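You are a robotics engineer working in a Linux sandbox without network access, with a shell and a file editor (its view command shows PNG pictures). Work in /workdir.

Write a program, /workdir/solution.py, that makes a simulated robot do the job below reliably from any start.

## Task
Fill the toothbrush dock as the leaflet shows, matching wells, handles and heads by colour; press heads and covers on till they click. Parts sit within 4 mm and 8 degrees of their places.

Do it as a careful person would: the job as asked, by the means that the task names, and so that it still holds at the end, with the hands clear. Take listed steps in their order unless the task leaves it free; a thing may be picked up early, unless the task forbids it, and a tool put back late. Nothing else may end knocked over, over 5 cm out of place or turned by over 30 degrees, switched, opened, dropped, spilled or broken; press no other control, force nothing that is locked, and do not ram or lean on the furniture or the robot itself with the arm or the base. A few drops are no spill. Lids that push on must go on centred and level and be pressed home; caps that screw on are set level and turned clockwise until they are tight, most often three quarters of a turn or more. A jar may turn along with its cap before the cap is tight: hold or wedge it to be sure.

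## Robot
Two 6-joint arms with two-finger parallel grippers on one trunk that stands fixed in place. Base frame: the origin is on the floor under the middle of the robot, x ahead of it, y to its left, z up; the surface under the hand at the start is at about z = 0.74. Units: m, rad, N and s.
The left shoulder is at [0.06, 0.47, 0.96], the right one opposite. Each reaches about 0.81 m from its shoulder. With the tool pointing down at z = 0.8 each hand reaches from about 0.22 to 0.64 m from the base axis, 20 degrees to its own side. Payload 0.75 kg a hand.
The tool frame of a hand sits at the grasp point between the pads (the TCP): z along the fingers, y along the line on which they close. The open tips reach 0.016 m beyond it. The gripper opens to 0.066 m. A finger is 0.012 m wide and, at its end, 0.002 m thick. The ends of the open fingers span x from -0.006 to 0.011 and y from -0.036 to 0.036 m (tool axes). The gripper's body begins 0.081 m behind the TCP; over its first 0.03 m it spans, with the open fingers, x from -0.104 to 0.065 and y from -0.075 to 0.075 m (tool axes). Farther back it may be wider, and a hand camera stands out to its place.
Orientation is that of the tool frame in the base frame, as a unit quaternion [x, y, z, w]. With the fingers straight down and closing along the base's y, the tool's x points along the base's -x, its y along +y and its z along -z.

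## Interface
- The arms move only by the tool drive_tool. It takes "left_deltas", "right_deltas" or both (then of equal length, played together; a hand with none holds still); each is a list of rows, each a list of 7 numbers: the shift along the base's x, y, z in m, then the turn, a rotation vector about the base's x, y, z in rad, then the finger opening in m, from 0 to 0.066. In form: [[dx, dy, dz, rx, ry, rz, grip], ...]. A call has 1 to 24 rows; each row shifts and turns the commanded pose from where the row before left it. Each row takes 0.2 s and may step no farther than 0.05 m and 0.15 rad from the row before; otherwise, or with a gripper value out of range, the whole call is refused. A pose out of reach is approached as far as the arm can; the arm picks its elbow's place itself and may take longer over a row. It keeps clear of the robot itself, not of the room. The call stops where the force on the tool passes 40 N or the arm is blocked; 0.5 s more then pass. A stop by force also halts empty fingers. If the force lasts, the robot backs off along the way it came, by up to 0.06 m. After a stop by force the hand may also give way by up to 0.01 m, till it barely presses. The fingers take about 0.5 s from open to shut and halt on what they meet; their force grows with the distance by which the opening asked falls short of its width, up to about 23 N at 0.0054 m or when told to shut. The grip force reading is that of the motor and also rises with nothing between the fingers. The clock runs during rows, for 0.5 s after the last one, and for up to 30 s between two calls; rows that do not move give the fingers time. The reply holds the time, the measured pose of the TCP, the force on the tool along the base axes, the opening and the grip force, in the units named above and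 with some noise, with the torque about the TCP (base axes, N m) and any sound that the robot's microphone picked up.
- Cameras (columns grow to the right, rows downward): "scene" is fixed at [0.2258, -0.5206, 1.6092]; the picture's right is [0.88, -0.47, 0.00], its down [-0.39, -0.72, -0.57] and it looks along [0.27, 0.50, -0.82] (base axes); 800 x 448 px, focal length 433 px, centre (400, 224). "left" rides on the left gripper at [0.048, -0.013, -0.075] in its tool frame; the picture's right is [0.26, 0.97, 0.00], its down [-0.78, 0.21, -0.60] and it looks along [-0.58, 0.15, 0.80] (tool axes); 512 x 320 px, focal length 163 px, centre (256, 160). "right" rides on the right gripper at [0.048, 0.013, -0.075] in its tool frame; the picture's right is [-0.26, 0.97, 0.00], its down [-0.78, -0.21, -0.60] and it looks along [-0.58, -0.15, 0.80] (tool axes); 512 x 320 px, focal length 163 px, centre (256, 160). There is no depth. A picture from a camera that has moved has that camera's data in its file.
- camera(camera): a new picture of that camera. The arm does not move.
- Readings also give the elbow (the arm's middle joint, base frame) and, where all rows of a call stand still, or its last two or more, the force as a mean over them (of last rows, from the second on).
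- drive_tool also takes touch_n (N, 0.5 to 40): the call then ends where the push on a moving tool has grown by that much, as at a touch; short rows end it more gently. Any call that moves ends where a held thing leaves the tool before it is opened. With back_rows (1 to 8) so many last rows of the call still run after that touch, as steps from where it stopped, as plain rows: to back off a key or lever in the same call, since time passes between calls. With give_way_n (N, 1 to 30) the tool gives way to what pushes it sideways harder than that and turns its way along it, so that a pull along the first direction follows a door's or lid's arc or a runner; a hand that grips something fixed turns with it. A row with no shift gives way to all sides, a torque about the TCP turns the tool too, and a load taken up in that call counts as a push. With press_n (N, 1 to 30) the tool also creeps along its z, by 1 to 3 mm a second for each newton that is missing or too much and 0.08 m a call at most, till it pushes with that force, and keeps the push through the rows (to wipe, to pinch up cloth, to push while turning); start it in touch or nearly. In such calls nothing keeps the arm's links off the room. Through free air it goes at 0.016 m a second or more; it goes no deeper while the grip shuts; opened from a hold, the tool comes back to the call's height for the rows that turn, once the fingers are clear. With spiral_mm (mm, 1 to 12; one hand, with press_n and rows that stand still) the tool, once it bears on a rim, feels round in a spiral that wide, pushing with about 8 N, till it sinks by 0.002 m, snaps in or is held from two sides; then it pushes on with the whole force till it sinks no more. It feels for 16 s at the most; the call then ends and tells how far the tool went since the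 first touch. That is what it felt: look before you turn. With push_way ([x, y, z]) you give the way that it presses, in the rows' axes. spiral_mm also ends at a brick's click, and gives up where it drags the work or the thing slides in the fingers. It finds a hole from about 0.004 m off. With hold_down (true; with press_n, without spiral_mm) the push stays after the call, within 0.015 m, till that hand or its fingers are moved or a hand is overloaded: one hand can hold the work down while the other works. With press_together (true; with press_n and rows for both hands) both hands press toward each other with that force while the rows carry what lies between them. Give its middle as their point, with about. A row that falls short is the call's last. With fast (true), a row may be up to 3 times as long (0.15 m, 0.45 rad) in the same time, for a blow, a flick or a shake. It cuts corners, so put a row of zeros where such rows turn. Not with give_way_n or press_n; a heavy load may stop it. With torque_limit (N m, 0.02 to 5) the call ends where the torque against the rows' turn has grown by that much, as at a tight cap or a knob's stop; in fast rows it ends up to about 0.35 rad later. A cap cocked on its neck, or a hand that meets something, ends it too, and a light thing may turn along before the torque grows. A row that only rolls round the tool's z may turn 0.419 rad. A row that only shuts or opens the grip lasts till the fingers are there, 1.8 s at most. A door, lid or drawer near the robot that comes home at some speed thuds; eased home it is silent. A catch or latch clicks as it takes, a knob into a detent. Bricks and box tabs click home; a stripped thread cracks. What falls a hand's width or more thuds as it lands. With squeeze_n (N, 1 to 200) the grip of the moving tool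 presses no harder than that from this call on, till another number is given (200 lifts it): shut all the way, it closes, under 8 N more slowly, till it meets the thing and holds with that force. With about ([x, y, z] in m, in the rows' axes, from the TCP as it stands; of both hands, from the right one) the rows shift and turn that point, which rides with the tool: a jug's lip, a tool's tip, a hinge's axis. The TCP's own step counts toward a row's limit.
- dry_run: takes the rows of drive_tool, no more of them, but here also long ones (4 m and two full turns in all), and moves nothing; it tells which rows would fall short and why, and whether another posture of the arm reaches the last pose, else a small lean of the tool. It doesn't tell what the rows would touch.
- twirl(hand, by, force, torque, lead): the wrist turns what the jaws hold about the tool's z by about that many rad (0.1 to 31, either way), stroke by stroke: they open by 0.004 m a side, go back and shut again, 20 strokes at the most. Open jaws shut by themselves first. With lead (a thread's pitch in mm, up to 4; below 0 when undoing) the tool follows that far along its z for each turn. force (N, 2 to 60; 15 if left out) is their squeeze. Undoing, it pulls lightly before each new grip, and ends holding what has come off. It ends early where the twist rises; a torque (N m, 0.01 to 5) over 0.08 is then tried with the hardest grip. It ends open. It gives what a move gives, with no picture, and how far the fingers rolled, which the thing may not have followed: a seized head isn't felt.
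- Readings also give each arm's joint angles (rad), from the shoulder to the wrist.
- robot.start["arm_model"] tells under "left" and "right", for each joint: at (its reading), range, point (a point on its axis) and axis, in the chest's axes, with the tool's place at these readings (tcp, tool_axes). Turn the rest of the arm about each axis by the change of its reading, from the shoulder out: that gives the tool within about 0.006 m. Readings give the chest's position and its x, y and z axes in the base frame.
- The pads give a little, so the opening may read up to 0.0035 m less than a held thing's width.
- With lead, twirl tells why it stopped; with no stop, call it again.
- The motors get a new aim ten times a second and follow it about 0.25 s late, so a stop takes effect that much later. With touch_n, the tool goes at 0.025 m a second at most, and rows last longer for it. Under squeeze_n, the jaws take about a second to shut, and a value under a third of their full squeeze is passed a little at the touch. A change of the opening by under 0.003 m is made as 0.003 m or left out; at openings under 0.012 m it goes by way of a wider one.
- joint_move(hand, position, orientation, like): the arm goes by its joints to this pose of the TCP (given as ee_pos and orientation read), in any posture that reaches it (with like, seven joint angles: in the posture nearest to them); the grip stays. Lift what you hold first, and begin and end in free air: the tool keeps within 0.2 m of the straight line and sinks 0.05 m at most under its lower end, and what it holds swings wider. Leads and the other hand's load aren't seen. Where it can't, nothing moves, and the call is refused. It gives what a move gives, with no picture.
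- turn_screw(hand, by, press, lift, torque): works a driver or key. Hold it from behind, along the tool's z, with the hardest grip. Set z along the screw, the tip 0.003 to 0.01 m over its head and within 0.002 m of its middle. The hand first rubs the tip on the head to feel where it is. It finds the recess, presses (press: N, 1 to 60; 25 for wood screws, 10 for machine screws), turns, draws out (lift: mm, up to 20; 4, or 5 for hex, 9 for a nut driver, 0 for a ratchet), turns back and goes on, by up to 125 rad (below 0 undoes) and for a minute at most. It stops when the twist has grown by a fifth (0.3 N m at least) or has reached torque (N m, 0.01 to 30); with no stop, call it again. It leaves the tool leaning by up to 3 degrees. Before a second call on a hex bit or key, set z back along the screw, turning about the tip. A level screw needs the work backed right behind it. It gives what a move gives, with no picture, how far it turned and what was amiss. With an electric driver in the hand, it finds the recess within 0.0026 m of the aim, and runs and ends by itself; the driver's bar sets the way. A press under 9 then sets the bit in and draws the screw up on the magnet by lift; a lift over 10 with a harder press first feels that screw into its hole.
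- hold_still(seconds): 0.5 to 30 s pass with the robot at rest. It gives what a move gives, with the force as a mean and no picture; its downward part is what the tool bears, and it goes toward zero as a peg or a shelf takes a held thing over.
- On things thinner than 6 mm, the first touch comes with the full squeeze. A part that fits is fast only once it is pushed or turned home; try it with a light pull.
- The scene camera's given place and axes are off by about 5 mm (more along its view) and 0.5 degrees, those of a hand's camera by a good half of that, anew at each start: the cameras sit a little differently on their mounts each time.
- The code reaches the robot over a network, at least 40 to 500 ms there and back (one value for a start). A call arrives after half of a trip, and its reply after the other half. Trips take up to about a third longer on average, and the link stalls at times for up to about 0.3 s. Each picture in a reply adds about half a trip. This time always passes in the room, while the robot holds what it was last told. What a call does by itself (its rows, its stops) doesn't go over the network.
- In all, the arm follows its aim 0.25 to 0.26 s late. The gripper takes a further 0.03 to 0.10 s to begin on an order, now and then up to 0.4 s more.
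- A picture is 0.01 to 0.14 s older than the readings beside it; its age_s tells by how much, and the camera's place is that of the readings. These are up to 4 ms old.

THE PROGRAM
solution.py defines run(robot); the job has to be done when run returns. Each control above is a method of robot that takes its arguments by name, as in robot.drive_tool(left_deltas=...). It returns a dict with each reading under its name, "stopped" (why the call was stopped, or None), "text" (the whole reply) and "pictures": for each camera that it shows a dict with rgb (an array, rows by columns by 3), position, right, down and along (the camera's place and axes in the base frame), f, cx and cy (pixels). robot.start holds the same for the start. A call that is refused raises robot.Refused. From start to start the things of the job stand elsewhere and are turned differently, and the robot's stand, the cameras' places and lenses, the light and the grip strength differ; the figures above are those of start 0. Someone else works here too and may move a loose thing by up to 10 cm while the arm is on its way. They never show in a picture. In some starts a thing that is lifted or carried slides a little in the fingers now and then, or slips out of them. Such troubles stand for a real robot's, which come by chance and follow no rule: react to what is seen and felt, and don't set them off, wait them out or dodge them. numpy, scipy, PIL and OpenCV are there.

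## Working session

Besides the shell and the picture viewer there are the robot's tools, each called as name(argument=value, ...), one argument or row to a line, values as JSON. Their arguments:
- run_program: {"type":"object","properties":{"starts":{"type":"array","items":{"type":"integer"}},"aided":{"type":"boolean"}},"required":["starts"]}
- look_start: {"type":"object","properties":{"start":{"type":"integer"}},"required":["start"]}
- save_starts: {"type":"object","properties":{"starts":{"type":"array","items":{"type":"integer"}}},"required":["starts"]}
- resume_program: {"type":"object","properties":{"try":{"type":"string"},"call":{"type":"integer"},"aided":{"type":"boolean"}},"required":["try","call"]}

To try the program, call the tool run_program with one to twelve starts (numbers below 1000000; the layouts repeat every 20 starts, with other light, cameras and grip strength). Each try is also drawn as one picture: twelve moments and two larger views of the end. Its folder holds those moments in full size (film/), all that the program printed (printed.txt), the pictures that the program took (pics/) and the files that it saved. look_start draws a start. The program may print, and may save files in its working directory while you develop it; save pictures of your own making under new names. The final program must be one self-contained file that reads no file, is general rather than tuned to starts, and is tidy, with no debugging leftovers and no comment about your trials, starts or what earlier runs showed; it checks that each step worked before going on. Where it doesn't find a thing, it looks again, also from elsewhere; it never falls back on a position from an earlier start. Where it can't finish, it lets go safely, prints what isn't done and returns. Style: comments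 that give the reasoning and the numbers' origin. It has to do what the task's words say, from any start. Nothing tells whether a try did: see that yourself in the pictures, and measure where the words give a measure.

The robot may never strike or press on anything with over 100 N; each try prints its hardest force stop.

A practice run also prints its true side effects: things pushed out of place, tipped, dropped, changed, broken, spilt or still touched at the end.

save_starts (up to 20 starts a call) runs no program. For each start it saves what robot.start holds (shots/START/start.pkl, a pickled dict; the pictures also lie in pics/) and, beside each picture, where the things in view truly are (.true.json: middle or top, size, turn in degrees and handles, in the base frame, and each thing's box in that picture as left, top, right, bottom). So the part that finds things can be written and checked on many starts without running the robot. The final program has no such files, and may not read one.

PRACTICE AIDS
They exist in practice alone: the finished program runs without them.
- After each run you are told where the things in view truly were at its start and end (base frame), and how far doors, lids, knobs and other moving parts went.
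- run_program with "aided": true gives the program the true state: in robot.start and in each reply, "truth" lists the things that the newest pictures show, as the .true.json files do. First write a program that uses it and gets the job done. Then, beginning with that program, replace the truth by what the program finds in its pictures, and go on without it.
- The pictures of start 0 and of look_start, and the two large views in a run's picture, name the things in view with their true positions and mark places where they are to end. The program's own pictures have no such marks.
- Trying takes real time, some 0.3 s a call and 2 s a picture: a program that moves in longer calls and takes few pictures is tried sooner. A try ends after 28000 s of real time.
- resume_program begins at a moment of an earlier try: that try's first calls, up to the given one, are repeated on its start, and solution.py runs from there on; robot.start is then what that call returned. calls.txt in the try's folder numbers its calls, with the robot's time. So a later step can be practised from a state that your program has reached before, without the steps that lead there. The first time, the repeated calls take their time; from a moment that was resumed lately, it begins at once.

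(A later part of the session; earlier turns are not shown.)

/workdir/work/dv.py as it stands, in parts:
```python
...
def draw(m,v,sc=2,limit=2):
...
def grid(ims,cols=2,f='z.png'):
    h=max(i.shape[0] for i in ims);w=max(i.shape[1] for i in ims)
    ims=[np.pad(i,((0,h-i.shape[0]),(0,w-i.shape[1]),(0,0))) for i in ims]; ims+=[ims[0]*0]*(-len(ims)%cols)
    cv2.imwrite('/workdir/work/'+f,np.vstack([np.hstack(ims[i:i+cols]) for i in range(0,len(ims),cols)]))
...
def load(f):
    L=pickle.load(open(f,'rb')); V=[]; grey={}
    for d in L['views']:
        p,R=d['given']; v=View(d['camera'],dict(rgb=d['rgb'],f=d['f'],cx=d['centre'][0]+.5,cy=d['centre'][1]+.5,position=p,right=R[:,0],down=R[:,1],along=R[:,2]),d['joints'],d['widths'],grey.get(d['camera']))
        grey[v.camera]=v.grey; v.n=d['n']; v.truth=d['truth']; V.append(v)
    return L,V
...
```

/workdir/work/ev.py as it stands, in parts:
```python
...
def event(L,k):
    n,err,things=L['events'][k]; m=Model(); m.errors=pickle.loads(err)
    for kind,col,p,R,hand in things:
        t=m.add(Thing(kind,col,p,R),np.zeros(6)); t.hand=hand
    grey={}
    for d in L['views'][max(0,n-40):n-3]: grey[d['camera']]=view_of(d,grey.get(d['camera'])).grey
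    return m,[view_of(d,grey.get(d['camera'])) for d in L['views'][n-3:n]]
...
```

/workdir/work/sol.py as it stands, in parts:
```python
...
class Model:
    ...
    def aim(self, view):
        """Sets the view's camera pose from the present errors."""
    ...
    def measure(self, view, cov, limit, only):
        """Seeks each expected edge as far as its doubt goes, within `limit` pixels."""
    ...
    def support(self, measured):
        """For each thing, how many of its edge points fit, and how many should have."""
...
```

```bash
cd /workdir; grep -vE 'keys|revise|event' runs/028_start301/debug.txt | cut -c1-200 | grep -v settle | head -130
```

```text
    offset left [ 0.1 -0.4  0.2  0.2] [ 0.  -0.1  0.1]
    offset left [-0.1 -0.4  0.1  0.2] [-0.2 -0.  -0.1]
    offset left [-0.  -0.4  0.1  0.1] [0.  0.1 0. ]
    offset left [-0.1 -0.3  0.1  0.3] [-0.1  0.1 -0.3]
    offset left [-0.1 -0.2  0.1  0.4] [ 0.2 -0.1 -0.2]
    offset left [-0.1 -0.2  0.1  0.5] [-0.1  0.2 -0.2]
    offset left [-0.2 -0.2  0.1  0.4] [-0.6 -0.1  0.1]
    offset left [-0.2 -0.2  0.   0.3] [-0.  -0.  -0.1]
    offset right [-0.2  0.7  0.3  1.3] [-0.1  0.2  0.1]
    offset right [-0.2  0.7  0.4  1.4] [-0.  -0.   0.1]
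    offset right [-0.1  0.8  0.3  1.1] [0.2 0.1 0.2]
    offset right [-0.   0.9  0.2  1. ] [0.3 0.1 0.1]
    offset right [0.  0.8 0.3 1.1] [ 0.2 -0.3  0.1]
    offset right [-0.1  0.6  0.4  1.2] [-0.5 -0.6 -0.1]
    offset right [0.  0.9 0.1 0.8] [ 0.   0.3 -0.1]
    offset right [-0.   0.9 -0.1  0.6] [-0.4 -0.2 -0.1]
board 0.5094894170761108
    board [ 518.9 -272.4  740. ] [0. 0. 1.] 195.0 412.0
board 0.4149419367313385
    board [518.9 292.1 740. ] [0. 0. 1.] 245.0 384.0
blue handle strength 0.45 [555.5 297.1 743.8] [-0. -0.  1.]
    blue handle [552.2 295.9 748.3] [-0. -0.  1.] 443.0 721.0
pink handle strength 0.73 [550.5 365.3 741.8] [0.  0.1 1. ]
    pink handle [548.2 367.7 748.4] [0. 0. 1.] 649.0 780.0
green handle strength 0.71 [562.9 224.9 744.5] [-0.1  0.   1. ]
    green handle [557.3 224.2 747.9] [-0. -0.  1.] 630.0 817.0
yellow handle strength 0.76 [488.7 255.  740.9] [0.  0.1 1. ]
    yellow handle [489.1 256.4 748. ] [0. 0. 1.] 660.0 825.0
pump strength 0.47 [485.8 354.6 741.5] [ 0.  -0.1  1. ]
    pump [490.5 348.7 748.4] [-0. -0.  1.] 574.0 654.0
blue head strength 0.43 [ 486.3 -245.2  746.2] [-0.   0.1  1. ]
    blue head [ 485.  -242.9  747.7] [-0.  0.  1.] 119.0 252.0
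pink head strength 0.78 [ 489.  -341.8  750.8] [-0. -0.  1.]
    pink head [ 489.5 -342.7  748.3] [ 0. -0.  1.] 228.0 252.0
green head strength 0.61 [ 482.6 -192.5  745.8] [0. 0. 1.]
    green head [ 483.1 -192.7  747.8] [0. 0. 1.] 158.0 228.0
yellow head strength 0.80 [ 488.8 -290.8  745.9] [-0. -0.  1.]
    yellow head [ 487.5 -292.4  748.3] [ 0. -0.  1.] 235.0 270.0
cover strength 0.64 [ 517.9 -408.9  759.5] [ 0.9 -0.4 -0.1]
    cover [ 515.1 -408.7  753.6] [ 0.9 -0.3 -0. ] 433.0 499.0
    cover [ 601.7 -439.9  751.8] [-0.9  0.3  0. ] 340.0 451.0
cover strength 0.64 [ 480.4 -473.5  761.6] [-0.9  0.5 -0.1]
    cover [ 480.5 -475.4  753.7] [-0.9  0.5 -0. ] 401.0 480.0
    cover [ 401.8 -428.5  752.1] [ 0.9 -0.5  0. ] 307.0 397.0
cover strength 0.62 [ 356.7 -265.5  761.3] [-0.4  0.9 -0.1]
    cover [ 355.9 -267.5  753.3] [-0.4  0.9 -0. ] 360.0 472.0
    cover [ 319.5 -184.3  751.1] [ 0.4 -0.9  0. ] 237.0 361.0
cover strength 0.58 [ 428.7 -367.1  761.5] [-0.4  0.9 -0.1]
    cover [ 427.7 -368.6  754. ] [-0.4  0.9 -0. ] 368.0 443.0
    cover [ 387.7 -286.5  753.2] [ 0.4 -0.9  0. ] 243.0 330.0
  worst fit 0.67 afresh True
survey t 90 16 things; missing []
fit yellow handle left t 90 cost 0.20 slant 30 [45.   0.  76.6] q [ 0.7  0.9  0.9 -0.1  0.8  0.1]
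    offset left [-0.2 -0.2 -0.   0.3] [ 0.1  0.1 -0.3]
    offset right [-0.   0.9 -0.1  0.5] [-0.2  0.2 -0.1]
  look yellow handle [108 138] | low:
   vs truth yellow handle [0.5 0.2 0.6] tilt 0.1/0 [0.748, 0.887] hold 
  width 25.2
    offset left [-0.2 -0.3 -0.   0.3] [-0.1 -0.2  0. ]
    offset right [ 0.   1.  -0.3  0.4] [ 0.1 -0.1 -0.3]
  look yellow handle [133 190] dock [172 202] | low:
   vs truth yellow handle [-0.  -0.7  0.8] tilt 1.1/1 [0.786, 0.926] hold [45.3  0.9 76.4]
   vs truth dock [ 0.  -0.5 -0. ] tilt 0.0/0 [0.74, 0.776] hold 
    offset left [-0.2 -0.3 -0.   0.3] [ 0.1 -0.1  0. ]
    offset right [ 0.1  1.  -0.3  0.4] [-0.  -0.1 -0.3]
  look yellow handle [130 192] dock [174 199] | low:
   vs truth yellow handle [ 0.1 -0.5  0.7] tilt 0.1/0 [0.779, 0.918] hold [45.3  0.8 76.4]
   vs truth dock [ 0.  -0.4 -0. ] tilt 0.0/0 [0.74, 0.776] hold 
  stage 19 [ 0.8 -0.6 21.4] [ 1.7 -1.6  0.4]
  stage 2 [ 8.2 -6.  21.9] [ 3.  -2.3  8.2]
  stage 1 [ 8.5 -6.1 21.8] [-0.1  1.4  6.9]
  stage 32 [ 0.6  0.7 29.9] [ 4.4 -4.3 -0.7]
    offset left [-0.2 -0.3 -0.1  0.3] [ 0.   0.1 -0.1]
    offset right [ 0.1  1.  -0.3  0.4] [ 0.2  0.  -0. ]
  look yellow handle [ 81 188] dock [158 200] | low:
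   vs truth yellow handle [ 1.2 -0.5 20.7] tilt 0.7/1 [0.76, 0.9] hold [46.6  0.8 76.2]
   vs truth dock [ 0.1 -0.4 -0. ] tilt 0.0/0 [0.74, 0.776] hold 
TROUBLE the yellow handle is not where it was
    offset left [-0.1 -0.3 -0.1  0.3] [ 0.3 -0.1 -0.1]
    offset left [-0.1 -0.3 -0.1  0.3] [ 0.2 -0.   0. ]
    offset left [-0.1 -0.3 -0.1  0.2] [ 0.5 -0.1  0.2]
    offset left [-0.  -0.3 -0.1  0.2] [ 0.1 -0.   0.2]
    offset left [-0.  -0.3 -0.1  0.2] [ 0.2 -0.   0.3]
    offset left [-0.  -0.3 -0.1  0.2] [-0.2  0.4  0.1]
    offset left [-0.1 -0.3 -0.   0.2] [-0.4  0.3  0.2]
    offset left [-0.1 -0.3 -0.   0.2] [-0.2  0.1 -0. ]
    offset right [ 0.1  1.  -0.3  0.3] [0.3 0.  0.2]
    offset right [ 0.1  1.  -0.3  0.3] [-0.  -0.3  0.3]
    offset right [ 0.1  1.  -0.3  0.3] [0.2 0.  0.1]
    offset right [ 0.1  1.  -0.3  0.3] [-0.   0.3  0. ]
    offset right [ 0.2  1.  -0.3  0.3] [0.4 0.1 0.1]
    offset right [ 0.2  1.  -0.3  0.3] [ 0.1  0.  -0.1]
    offset right [ 0.1  1.  -0.3  0.3] [-0.1 -0.3  0.1]
    offset right [ 0.1  1.  -0.3  0.3] [-0.1 -0.2 -0.1]
  worst fit 0.65 afresh False
survey t 267 16 things; missing []
fit yellow handle left t 267 cost 0.12 slant 30 [48.   0.3 80.3] q [ 0.7  0.9  0.9 -0.1  0.8  0.1]
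    offset left [-0.1 -0.3 -0.   0.2] [0.1 0.  0.1]
    offset right [ 0.1  1.  -0.3  0.3] [ 0.1  0.1 -0.3]
  look yellow handle [ 97 195] dock [147 178] | low:
   vs truth yellow handle [ 0.5 -0.4 16. ] tilt 0.2/1 [0.774, 0.914] hold [48.2  0.3 81. ]
   vs truth dock [ 0.1 -0.4 -0. ] tilt 0.0/0 [0.74, 0.776] hold 
    offset left [-0.1 -0.2 -0.   0.2] [-0.   0.2  0.1]
    offset right [ 0.2  1.  -0.3  0.3] [ 0.2  0.2 -0.2]
  look yellow handle [ 86 191] dock [153 199] | low:
   vs truth yellow handle [ 0.7 -0.5 17.8] tilt 0.6/1 [0.765, 0.904] hold [47.6  0.3 79. ]
   vs truth dock [ 0.2 -0.4 -0. ] tilt 0.0/0 [0.74, 0.776] hold 
TROUBLE the yellow handle is not where it was
    offset left [-0.1 -0.2  0.   0.2] [-0.2  0.2  0.3]
    offset left [-0.1 -0.2 -0.   0.2] [-0.1  0.1 -0. ]
    offset left [-0.1 -0.2  0.   0.2] [0.1 0.  0.1]
    offset left [-0.1 -0.2  0.   0.2] [-0.1 -0.1 -0.2]
    offset left [-0.1 -0.2  0.   0.2] [-0.  -0.  -0.1]
    offset left [-0.1 -0.2  0.   0.3] [-0.1  0.3  0.1]
    offset left [-0.1 -0.2  0.   0.3] [-0.2  0.2 -0.1]
    offset right [ 0.2  1.  -0.3  0.3] [-0.1  0.1  0.2]
    offset right [ 0.2  1.  -0.3  0.3] [ 0.2  0.  -0.1]
    offset right [ 0.2  1.  -0.3  0.3] [-0.2  0.1  0.8]
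    offset right [ 0.2  1.  -0.3  0.3] [ 0.2 -0.2 -0.5]
    offset right [ 0.1  1.  -0.3  0.3] [-0.6  0.   0.1]
    offset right [ 0.1  1.  -0.3  0.3] [ 0.2 -0.2  0.2]
    offset right [ 0.1  1.  -0.3  0.3] [-0.3  0.   0.2]
    offset right [ 0.1  1.  -0.3  0.3] [-0.1 -0.2 -0.4]
  worst fit 0.66 afresh False
survey t 408 16 things; missing []
fit yellow handle left t 408 cost 0.20 slant 28 [45.7 -0.5 81.9] q [ 0.7  1.   0.8 -0.1  0.9  0. ]
    offset left [-0.1 -0.2  0.   0.3] [0.2 0.3 0.1]
    offset right [ 0.1  1.  -0.3  0.3] [ 0.3 -0.1 -0.1]
  look yellow handle [ 88 182] dock [160 203] | low:
   vs truth yellow handle [ 0.  -0.6 23.2] tilt 0.3/0 [0.769, 0.908] hold [45.2 -0.4 80.7]
```

```bash
cd /workdir; cat work/ev.py; cat work/t42.py; cat work/dv.py
```

```text
"""ev.py RUN EVENT... : draws the model over the three views of an inspect; no EVENT lists them"""
from dv import *
def view_of(d,grey=None):
    p,R=d['given']; return View(d['camera'],dict(rgb=d['rgb'],f=d['f'],cx=d['centre'][0]+.5,cy=d['centre'][1]+.5,position=p,right=R[:,0],down=R[:,1],along=R[:,2]),d['joints'],d['widths'],grey)
def event(L,k):
    n,err,things=L['events'][k]; m=Model(); m.errors=pickle.loads(err)
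    for kind,col,p,R,hand in things:
        t=m.add(Thing(kind,col,p,R),np.zeros(6)); t.hand=hand
    grey={}
    for d in L['views'][max(0,n-40):n-3]: grey[d['camera']]=view_of(d,grey.get(d['camera'])).grey
    return m,[view_of(d,grey.get(d['camera'])) for d in L['views'][n-3:n]]
def crop(m,v,im,sc,centre,half=(150,100)):
    c=v.project(centre[None])[0][0]; c=np.clip(c,half,np.array(v.rgb.shape[1::-1])-half).astype(int)
    return im[(c[1]-half[1])*sc:(c[1]+half[1])*sc,(c[0]-half[0])*sc:(c[0]+half[0])*sc]
if __name__=='__main__':
    L=pickle.load(open(f'../runs/{sys.argv[1]}/log.pkl','rb'))
    ims=[]
    for k in map(int,sys.argv[2:]):
        m,V=event(L,k); dock=[t for t in m.things if t.kind=='dock'][0]
        for v in V:
            m.aim(v); im=draw(m,v,2); ims.append(crop(m,v,im,2,dock.position+.12*UP,(130,130)))
    grid(ims,3)
"""t42.py RUN [draw]: replay the first survey"""
from dv import *
import sol
def first_tour(V):
    n=1
    while V[n].camera!='left' or V[n-1].camera!='right':
        n+=1
        if n>=len(V) or V[n].camera=='scene': break
    return V[:n]
def survey(run,verbose=False):
    L,V=load(f'../runs/{run.split("+")[0]}/log.pkl'); V=first_tour(V); del L
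    if '+' in run:
        rng=np.random.default_rng(sum(map(ord,run))); d={h:rng.normal(size=6)*[.012,.012,.012,.03,.025,.03] for h in SIDE}
        for v in V: v.joints={h:v.joints[h]+d[h] for h in SIDE}
    job=Job.__new__(Job); job.model=Model(); job.rng=np.random.default_rng(0); job.mishaps=0
    class R: joints=V[-1].joints; reply={'t':0}
    job.rig=R; job.tour=lambda:V
    sol.dbg=lambda *a: a[0]=='calibrate' and print('%.2f'%a[1],end=' ')
    if verbose: sol.dbg=sol.say=print
    job.survey(); return job,V
def per_view(m,V):
    out=[]
    for v in V:
        e=m.measure(v,m.cov*0,2,None)
        if e is None: out.append('-'); continue
        s=np.sum(list(m.support([(v,e)]).values()),0); out.append('%s%d/%d'%(v.camera[0],100*s[0]/max(s[1],1),s[1]))
    return ' '.join(out)
if __name__=='__main__':
  for run in [a for a in sys.argv[1:] if a[0]=='0']:
    t0=time.time(); job,V=survey(run,'v' in sys.argv); m=job.model
    z=m.errors/np.sqrt(np.diag(Model().cov))
    print(run,len(m.things),'chi2 %.0f %.0f %.0f'%((z[:17]**2).sum(),(z[17:34]**2).sum(),(z[34:]**2).sum()),' '.join(x.split('/')[0] for x in per_view(m,V).split()),'%.0fs'%(time.time()-t0),flush=True)
    if 'v' in sys.argv: print(m.errors[:17]*1e3,'\n',m.errors[17:34]*1e3)
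    if 'draw' in sys.argv:
        for v in V: m.aim(v)
        grid([draw(m,v,1) for v in V[1:]],4)
"""offline helpers"""
from sol import *
import pickle,sys,time
np.set_printoptions(precision=2,suppress=True,linewidth=200)
def q6(r,h): return np.delete(np.array(r[h+'_joint angles']),2)
def mkview(c,r,p): return View(c,p,{h:q6(r,h) for h in SIDE},{h:r[h+'_width'] for h in SIDE})
def draw(m,v,sc=2,limit=2):
    im=cv2.resize(np.ascontiguousarray(v.rgb[:,:,::-1]),None,fx=sc,fy=sc,interpolation=cv2.INTER_CUBIC)
    e=m.measure(v,m.cov*0,limit,None)
    if e is None: return im
    px=m.linearise(v,e)[0]
    for p,f,o,b,l in zip(px,e.found,e.offset,e.blocked,e.looks):
        c=(0,255,0) if f and abs(o)<.5 else (0,255,255) if f and abs(o)<1 else (255,0,255) if f else (128,128,128) if b or l=='white' else (0,0,255)
        cv2.circle(im,tuple(((p+.5)*sc-.5).round().astype(int).tolist()),1,c,-1)
    return im
def grid(ims,cols=2,f='z.png'):
    h=max(i.shape[0] for i in ims);w=max(i.shape[1] for i in ims)
    ims=[np.pad(i,((0,h-i.shape[0]),(0,w-i.shape[1]),(0,0))) for i in ims]; ims+=[ims[0]*0]*(-len(ims)%cols)
    cv2.imwrite('/workdir/work/'+f,np.vstack([np.hstack(ims[i:i+cols]) for i in range(0,len(ims),cols)]))
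def from_truth(t):
    n=t['name']; c=np.array(t['centre'],float); Z=about(2,t.get('yaw',0)*DEG)
    if n=='toothbrush dock': return Thing('dock',COLOURS,[*c[:2],TABLE],Z)
    if 'board' in n: return Thing('board',None,[*c[:2],TABLE],Z)
    kind=n.split()[-1]
    if kind not in PROFILES: return None
    th=Thing(kind,n.split()[0] if kind in('handle','head') else None,c,Z@about(1,t['tilt']*DEG))
    th.position=c-th.axes[:,2]*th.length/2
    if t['tilt']==0: th.position[2]=t['foot_top_z'][0]
    return th
def side(v,p,R,L,sc=6,w=22):
    """picture on the plane through the axis that faces the camera"""
    a=R[:,2]; e=unit(np.cross(a,v.position-p)); zz,xx=np.mgrid[L/MM+8:-8:-1/sc,-w:w:1/sc]
    px=v.project(p+zz[...,None]*MM*a+xx[...,None]*MM*e)[0].astype(np.float32)
    im=cv2.remap(np.ascontiguousarray(v.rgb[:,:,::-1]),px,None,cv2.INTER_CUBIC)
    for z in range(0,int(L/MM)+8,5):
        y=int((L/MM+8-z)*sc); cv2.line(im,(0,y),(12 if z%10 else 22,y),(0,0,0),1)
        if z%10==0: cv2.putText(im,str(z),(2,y-2),0,.35,(0,0,200),1)
    return im
def load(f):
    L=pickle.load(open(f,'rb')); V=[]; grey={}
    for d in L['views']:
        p,R=d['given']; v=View(d['camera'],dict(rgb=d['rgb'],f=d['f'],cx=d['centre'][0]+.5,cy=d['centre'][1]+.5,position=p,right=R[:,0],down=R[:,1],along=R[:,2]),d['joints'],d['widths'],grey.get(d['camera']))
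        grey[v.camera]=v.grey; v.n=d['n']; v.truth=d['truth']; V.append(v)
    return L,V
import glob
SURV=sorted(glob.glob('/workdir/runs/006*/log.pkl')+glob.glob('/workdir/runs/009*/log.pkl'))
```

```bash
cd /workdir/work; cat > t70.py <<'E'
"""t70.py RUN EVENT: whole views of an inspect with the model"""
from ev import *
L=pickle.load(open(f'../runs/{sys.argv[1]}/log.pkl','rb'))
m,V=event(L,int(sys.argv[2])); ims=[]
for v in V:
    m.aim(v); e=m.measure(v,m.cov*0,2,None)
    print(v.camera,[(str(t),s.astype(int).tolist()) for t,s in m.support([(v,e)]).items() if s[1]>0])
    ims.append(draw(m,v,2))
grid(ims[:2]+[ims[2][:896,:1600]],2)
E
python3 t70.py 028_start402 1
```

```text
left [('dock', [41, 47]), ('board', [24, 24]), ('blue handle', [48, 85])]
right [('dock', [58, 60]), ('board', [9, 10]), ('blue handle', [64, 73]), ('pink handle', [96, 112]), ('green handle', [109, 109]), ('yellow handle', [84, 88]), ('pump', [29, 45])]
scene [('dock', [155, 162]), ('board', [43, 43]), ('blue handle', [52, 64]), ('pink handle', [119, 127]), ('green handle', [94, 101]), ('yellow handle', [119, 127]), ('pump', [116, 128]), ('cover', [4, 48]), ('cover', [0, 26])]
```

View /workdir/work/z.png

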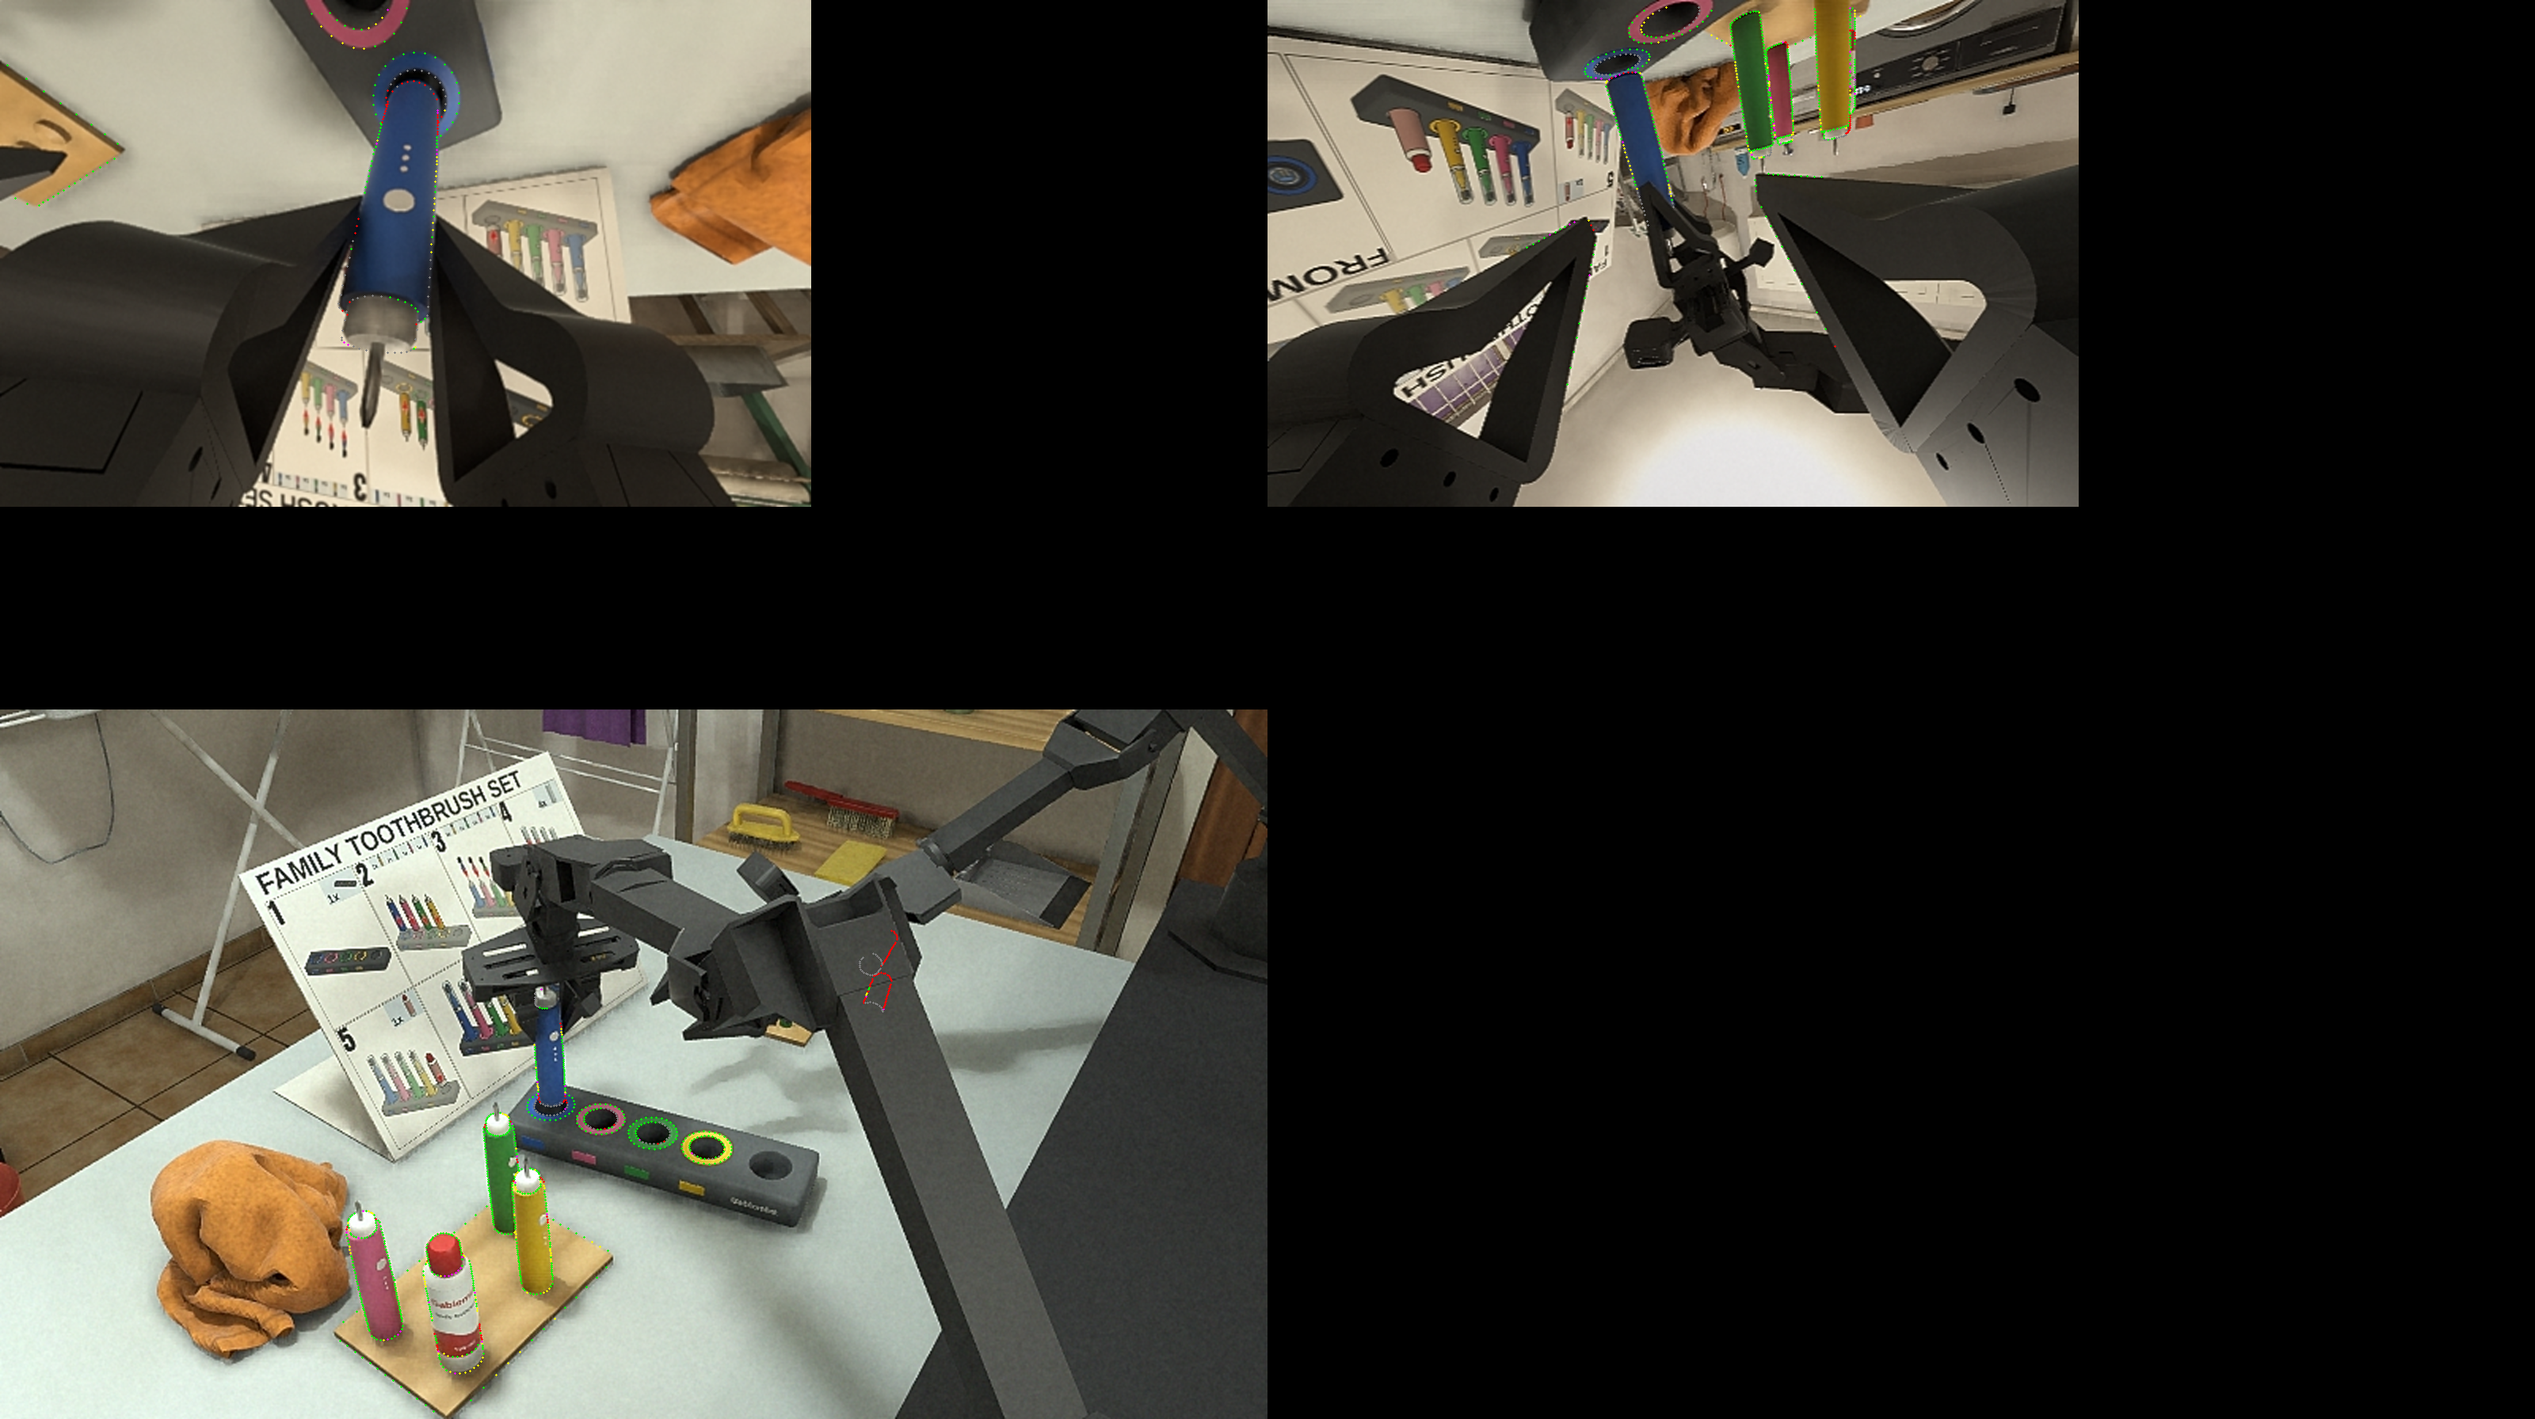

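```bash
cd /workdir; cat src/b_things.py
```

```text
# ---------------------------------------------------------------- the things

COLOURS = ("blue", "pink", "green", "yellow")

# Profiles of the round parts as measured in close pictures: height (mm), radius (mm), and the look of the stretch that
# begins there. "own" is the part's colour; None has no look that could be told from a background.
PROFILES = {
    "handle": [(0, 0, "own"), (0, 13.15, "own"), (48, 13.5, "own"), (111.7, 12.35, "own"), (111.7, 9.8, "white"),
               (120.5, 9.6, "white"), (120.5, 2, None), (139, 2, None), (139, 0, None)],
    "head": [(0, 0, "own"), (0, 7.3, "own"), (19.5, 7.4, "own"), (29, 5.25, "own"), (38, 3.8, None), (48, 3.6, None),
             (48, 7, None), (68, 7, None), (68, 0, None)],
    "cover": [(0, 0, "white"), (0, 13, "white"), (9, 13, "white"), (9, 12.4, "clear"), (82, 11.3, "clear"),
              (84, 9.5, "clear"), (84, 0, None)],
    "pump": [(0, 0, "pale"), (0, 17, "pale"), (20, 17, "red"), (34, 17, None), (46, 17, "pale"), (98, 17, "pale"),
             (104, 14, "pale"), (104, 11.8, "red"), (122, 11.8, "red"), (126, 9, "red"), (126, 0, None)],
}
# Length, width, height and look of the dock and of the two boards that the parts come on.
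BOXES = {"dock": (0.3, 0.08, 0.036, None), "board": (0.2, 0.13, 0.008, "wood")}
# The wells' middles along the dock, the ring painted round the coloured ones (outer, inner radius), and their depth.
WELLS = np.array([-115, -60, -5, 50, 112]) * MM
RING = (23.6 * MM, 16.45 * MM)
WELL_DEPTH = 0.024
# Corners of a finger in the tool frame, y counted from its pad; fitted to the hand cameras' pictures. Each edge is
# (corner, corner, the share of it that is straight, a corner on its inner side).
FINGER_CORNERS = np.array([[9.63, 0.11, 15.71], [-1.47, 0.04, 15.65], [-26.56, 6.96, -54.04], [8.78, 2.65, 13.5],
                           [15.25, 19.1, -20.61]]) * MM
FINGER_EDGES = ((0, 1, np.linspace(0.3, 0.7, 3), 4), (1, 2, np.linspace(0.06, 0.75, 12), 4),
                (3, 4, np.linspace(0.06, 0.6, 10), 2))


class Lathe:
    """A round surface about the z axis through `centre`."""
    CIRCLE = np.c_[np.cos(np.arange(28) * np.pi / 14), np.sin(np.arange(28) * np.pi / 14), np.zeros(28)]

    def __init__(self, profile, colour=None, centre=(0, 0, 0)):
        self.z, self.r = np.array([node[:2] for node in profile]).T * MM
        self.looks = [colour if node[2] == "own" else node[2] for node in profile]
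        self.normals = unit(np.c_[np.diff(self.z), -np.diff(self.r)])
        self.centre = np.array(centre)
        self.cones = [(self.z[i], self.r[i], self.z[i + 1], self.r[i + 1]) for i in range(len(profile) - 1)
                      if self.z[i + 1] > self.z[i]]
        self.corners = np.concatenate([self.CIRCLE[::2] * r + UP * z for z, r in zip(self.z, self.r)])

    def outline(self, eye):
        """Yields (points, tangents, outward ways, look inside) of each edge that faces the eye."""
        eye = eye - self.centre
        for edge in itertools.chain(self.flanks(eye), self.rims(eye)):
            if edge[3] and len(edge[0]):
                yield (edge[0] + self.centre,) + edge[1:]

    def flanks(self, eye):
        for i in np.nonzero(np.diff(self.z) > 4 * MM)[0]:
            length = self.z[i + 1] - self.z[i]
            slope = (self.r[i + 1] - self.r[i]) / length
            grazing = (self.r[i] + slope * (eye[2] - self.z[i])) / np.hypot(*eye[:2])
            if abs(grazing) < 0.9:
                count = int(np.clip(length / (2.5 * MM), 3, 20))
                rise = np.tile((np.arange(count) + 0.7) / (count + 0.4), 2)[:, None] * length
                angle = np.repeat(np.arctan2(eye[1], eye[0]) + np.array([1, -1]) * np.arccos(grazing), count)
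                out = np.c_[np.cos(angle), np.sin(angle), 0 * angle]
                yield out * (self.r[i] + slope * rise) + UP * (self.z[i] + rise), out * slope + UP, out, self.looks[i]

    def rims(self, eye):
        out = self.CIRCLE
        for i in range(1, len(self.z) - 1):
            points, tangents = out * self.r[i] + UP * self.z[i], np.cross(UP, out)
            (r0, z0), (r1, z1) = self.normals[i - 1:i + 1]
            normals = [out * r0 + UP * z0, out * r1 + UP * z1]
            facing = [(unit(eye - points) * normal).sum(1) for normal in normals]
            looks = self.looks[i - 1:i + 1]
            if r0 * z1 - z0 * r1 > 0.05:
                for side in (0, 1):
                    keep = (facing[side] > 0.1) & (facing[1 - side] < 0)
                    yield points[keep], tangents[keep], (normals[0] + normals[1])[keep], looks[side]
            if looks[0] != looks[1]:
                # Where two looks meet, the edge is sought by the one that is not white.
                side = int(looks[0] in ("white", "pale", None))
                way = (out * -z1 + UP * r1) * -1 if side else out * -z0 + UP * r0
                keep = (facing[side] > 0.15) & (facing[1 - side] > 0)
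                if looks[1 - side] or max(abs(z0), abs(z1)) > 0.5:
                    yield points[keep], tangents[keep], way[keep], looks[side]

    def hides(self, eye, points, slack):
        """Which points lie behind this solid, thinned by `slack`, as seen from the eye."""
        eye, rays = eye - self.centre, points - eye
        rise = np.where(np.abs(rays[:, 2]) < 1e-9, 1e-9, rays[:, 2])
        flat, across = (rays[:, :2] ** 2).sum(1), rays[:, :2] @ eye[:2]
        hidden = np.zeros(len(points), bool)
        for z0, r0, z1, r1 in self.cones:
            ends = (z0 + slack - eye[2]) / rise, (z1 - slack - eye[2]) / rise
            first, last = np.maximum(np.minimum(*ends), 0), np.minimum(np.maximum(*ends), 0.997)
            slope = (r1 - r0) / (z1 - z0)
            radius = r0 - slack + slope * (eye[2] - z0)
            a, b = flat - (slope * rise) ** 2, across - radius * slope * rise
            shares = np.stack([first, last, np.clip(-b / np.maximum(a, 1e-12), first, last)])
            hidden |= (last > first) & ((a * shares ** 2 + 2 * b * shares).min(0) + eye[:2] @ eye[:2] < radius ** 2)
        return hidden


class Box:
    """A box that stands on the origin."""

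    def __init__(self, length, width, height, look):
        self.half, self.look = np.array([length, width, height]) / 2, look
        self.centre = UP * height / 2
        self.corners = self.centre + self.half * list(itertools.product(np.linspace(-1, 1, 11), (-1, 1), (-1, 1)))

    def outline(self, eye):
        eye = eye - self.centre
        for along, (one, other) in itertools.product((0, 1), itertools.product((-1, 1), repeat=2)):
            across = 1 - along
            if self.look and (one * eye[across] > self.half[across]) != (other * eye[2] > self.half[2]):
                out = one * EYE[across] + other * UP
                points = self.centre + self.half * (out + np.outer(np.linspace(-0.9, 0.9, 14), EYE[along]))
                yield points, np.tile(EYE[along], (14, 1)), np.tile(out, (14, 1)), self.look

    def hides(self, eye, points, slack):
        rays = points - eye
        rays = np.where(np.abs(rays) < 1e-9, 1e-9, rays)
        ends = [(self.centre + sign * (self.half - slack) - eye) / rays for sign in (-1, 1)]
        return np.maximum(np.minimum(*ends).max(1), 0) < np.minimum(np.maximum(*ends).min(1), 0.997)


def finger_outline(width):
    for mirror in (1, -1):
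        corners = (FINGER_CORNERS + [0, width / 2, 0]) * [1, mirror, 1]
        for start, end, shares, inner in FINGER_EDGES:
            points = corners[start] + np.outer(shares, corners[end] - corners[start])
            yield points, np.tile(corners[end] - corners[start], (len(shares), 1)), points - corners[inner], "dark"


class Thing:
    """Its origin is the middle of its foot (a cover's open end) and its z axis points to its top. The pose is in the
    base frame, or in the tool frame while a hand holds it. The dock's `colour` lists those of its wells."""

    def __init__(self, kind, colour, position, axes):
        self.kind, self.colour, self.position, self.axes = kind, colour, np.array(position, float), axes
        self.hand = self.columns = self.doubt = self.seat = None
        self.pegs, self.lost = [], False
        if kind in BOXES:
            self.solid = Box(*BOXES[kind])
        else:
            self.solid = Lathe(PROFILES[kind], colour)
            self.length, self.radius = self.solid.z.max(), self.solid.r.max()
        self.surfaces = [self.solid]
        if kind == "dock":
            outer, inner = np.array(RING) / MM
            ring = [(0, outer + 3, None), (0, outer, "own"), (0, inner, None), (-5, inner, None)]
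            self.surfaces += [Lathe(ring, name, (x, 0, BOXES[kind][2])) for x, name in zip(WELLS, colour)]

    def __str__(self):
        return f"{self.colour} {self.kind}" if self.colour in COLOURS else self.kind


# ---------------------------------------------------------------- the robot's shape

# A finger's cross-sections in the tool frame (mm): z, x from and to, and y from and to, counted from its pad. The
# body is a set of balls (x, y, z, radius): rail, motor, wrist, the block on the -x side and the camera on the +x side.
# Both follow the task's spans and the pictures of one hand taken by the other.
FINGER_SECTIONS = np.array([[15.7, -1.5, 9.6, 0, 2], [3, -6, 11, 0, 7.7], [-20.6, -14.5, 16, 3, 19],
                            [-54, -27, 25, 7, 35], [-81, -30, 30, 7, 40]])
BODY_BALLS = np.array([[x, y, -99, 21] for x in (-12, 12) for y in (-58, -29, 0, 29, 58)]
                      + [[0, 0, -130, 42], [0, 0, -165, 40], [0, 0, -200, 40], [-45, 0, -130, 27], [-82, -8, -102, 26],
                         [-82, 8, -102, 26], [-75, 0, -122, 28], [48, 0, -92, 22], [35, 0, -110, 22]]) * MM
ARM_RADIUS = 0.04
PADS = np.array([3.5, 0, 8.5]) * MM


def finger_balls():
    balls = []
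    for z in (14.5, 11, 6, 0, -8, -18, -30, -45, -62):
        low, high, inner, outer = (np.interp(-z, -FINGER_SECTIONS[:, 0], column) for column in FINGER_SECTIONS.T[1:])
        radius = (outer - inner) / 2
        balls += [[x, inner + radius, z, radius] for x in np.linspace(low + radius, high - radius, 3)]
    return np.array(balls) * MM


FINGER_BALLS = np.vstack([finger_balls(), finger_balls() * [1, -1, 1, 1]])
# Where along upper arm and forearm a ball lies, as shares of shoulder, elbow and wrist.
LINK_BALLS = np.array([np.roll([1 - share, share, 0], link) for link in (0, 1) for share in np.arange(1, 6) / 5])[:-1]


def hand_balls(hand, widths, load=None):
    """Centres in the tool frame, for n openings, and radii of balls that enclose a hand and what it holds."""
    balls = [FINGER_BALLS, BODY_BALLS, [[48 * MM, 13 * MM * SIDE[hand], -80 * MM, 18 * MM]]]
    if load:
        heights = np.linspace(0.5 * load.radius, load.length - 0.5 * load.radius, 9)
        balls.append(np.c_[load.position + np.outer(heights, load.axes[:, 2]), np.full(9, load.radius)])
    balls = np.concatenate(balls)
    sides = np.sign(balls[:, 1]) * (np.arange(len(balls)) < len(FINGER_BALLS))
    return balls[:, :3] + np.multiply.outer(np.ravel(widths) / 2, np.outer(sides, EYE[1])), balls[:, 3]


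def arm_balls(model, hand, q, widths, load=None):
    """Centres in the base frame, for n postures, and radii of balls that enclose a whole arm."""
    position, axes, points, _ = model.true_chain(hand, q)
    local, radii = hand_balls(hand, widths, load)
    centres = np.concatenate([LINK_BALLS @ points[:, 1:4], position[:, None] + local @ np.swapaxes(axes, 1, 2)], 1)
    return centres, np.r_[np.full(len(LINK_BALLS), ARM_RADIUS), radii]


def behind(eye, points, centres, radii):
    """Which points the balls hide from the eye. Those round the eye itself are the camera's own."""
    centres, radii = centres - eye, radii * (np.linalg.norm(centres - eye, axis=1) > radii + 5 * MM)
    along = unit(points - eye) @ centres.T
    nearest = np.clip(along, 0, np.linalg.norm(points - eye, axis=-1, keepdims=True))
    return ((centres ** 2).sum(1) - 2 * nearest * along + nearest ** 2 < radii ** 2).any(-1)
```

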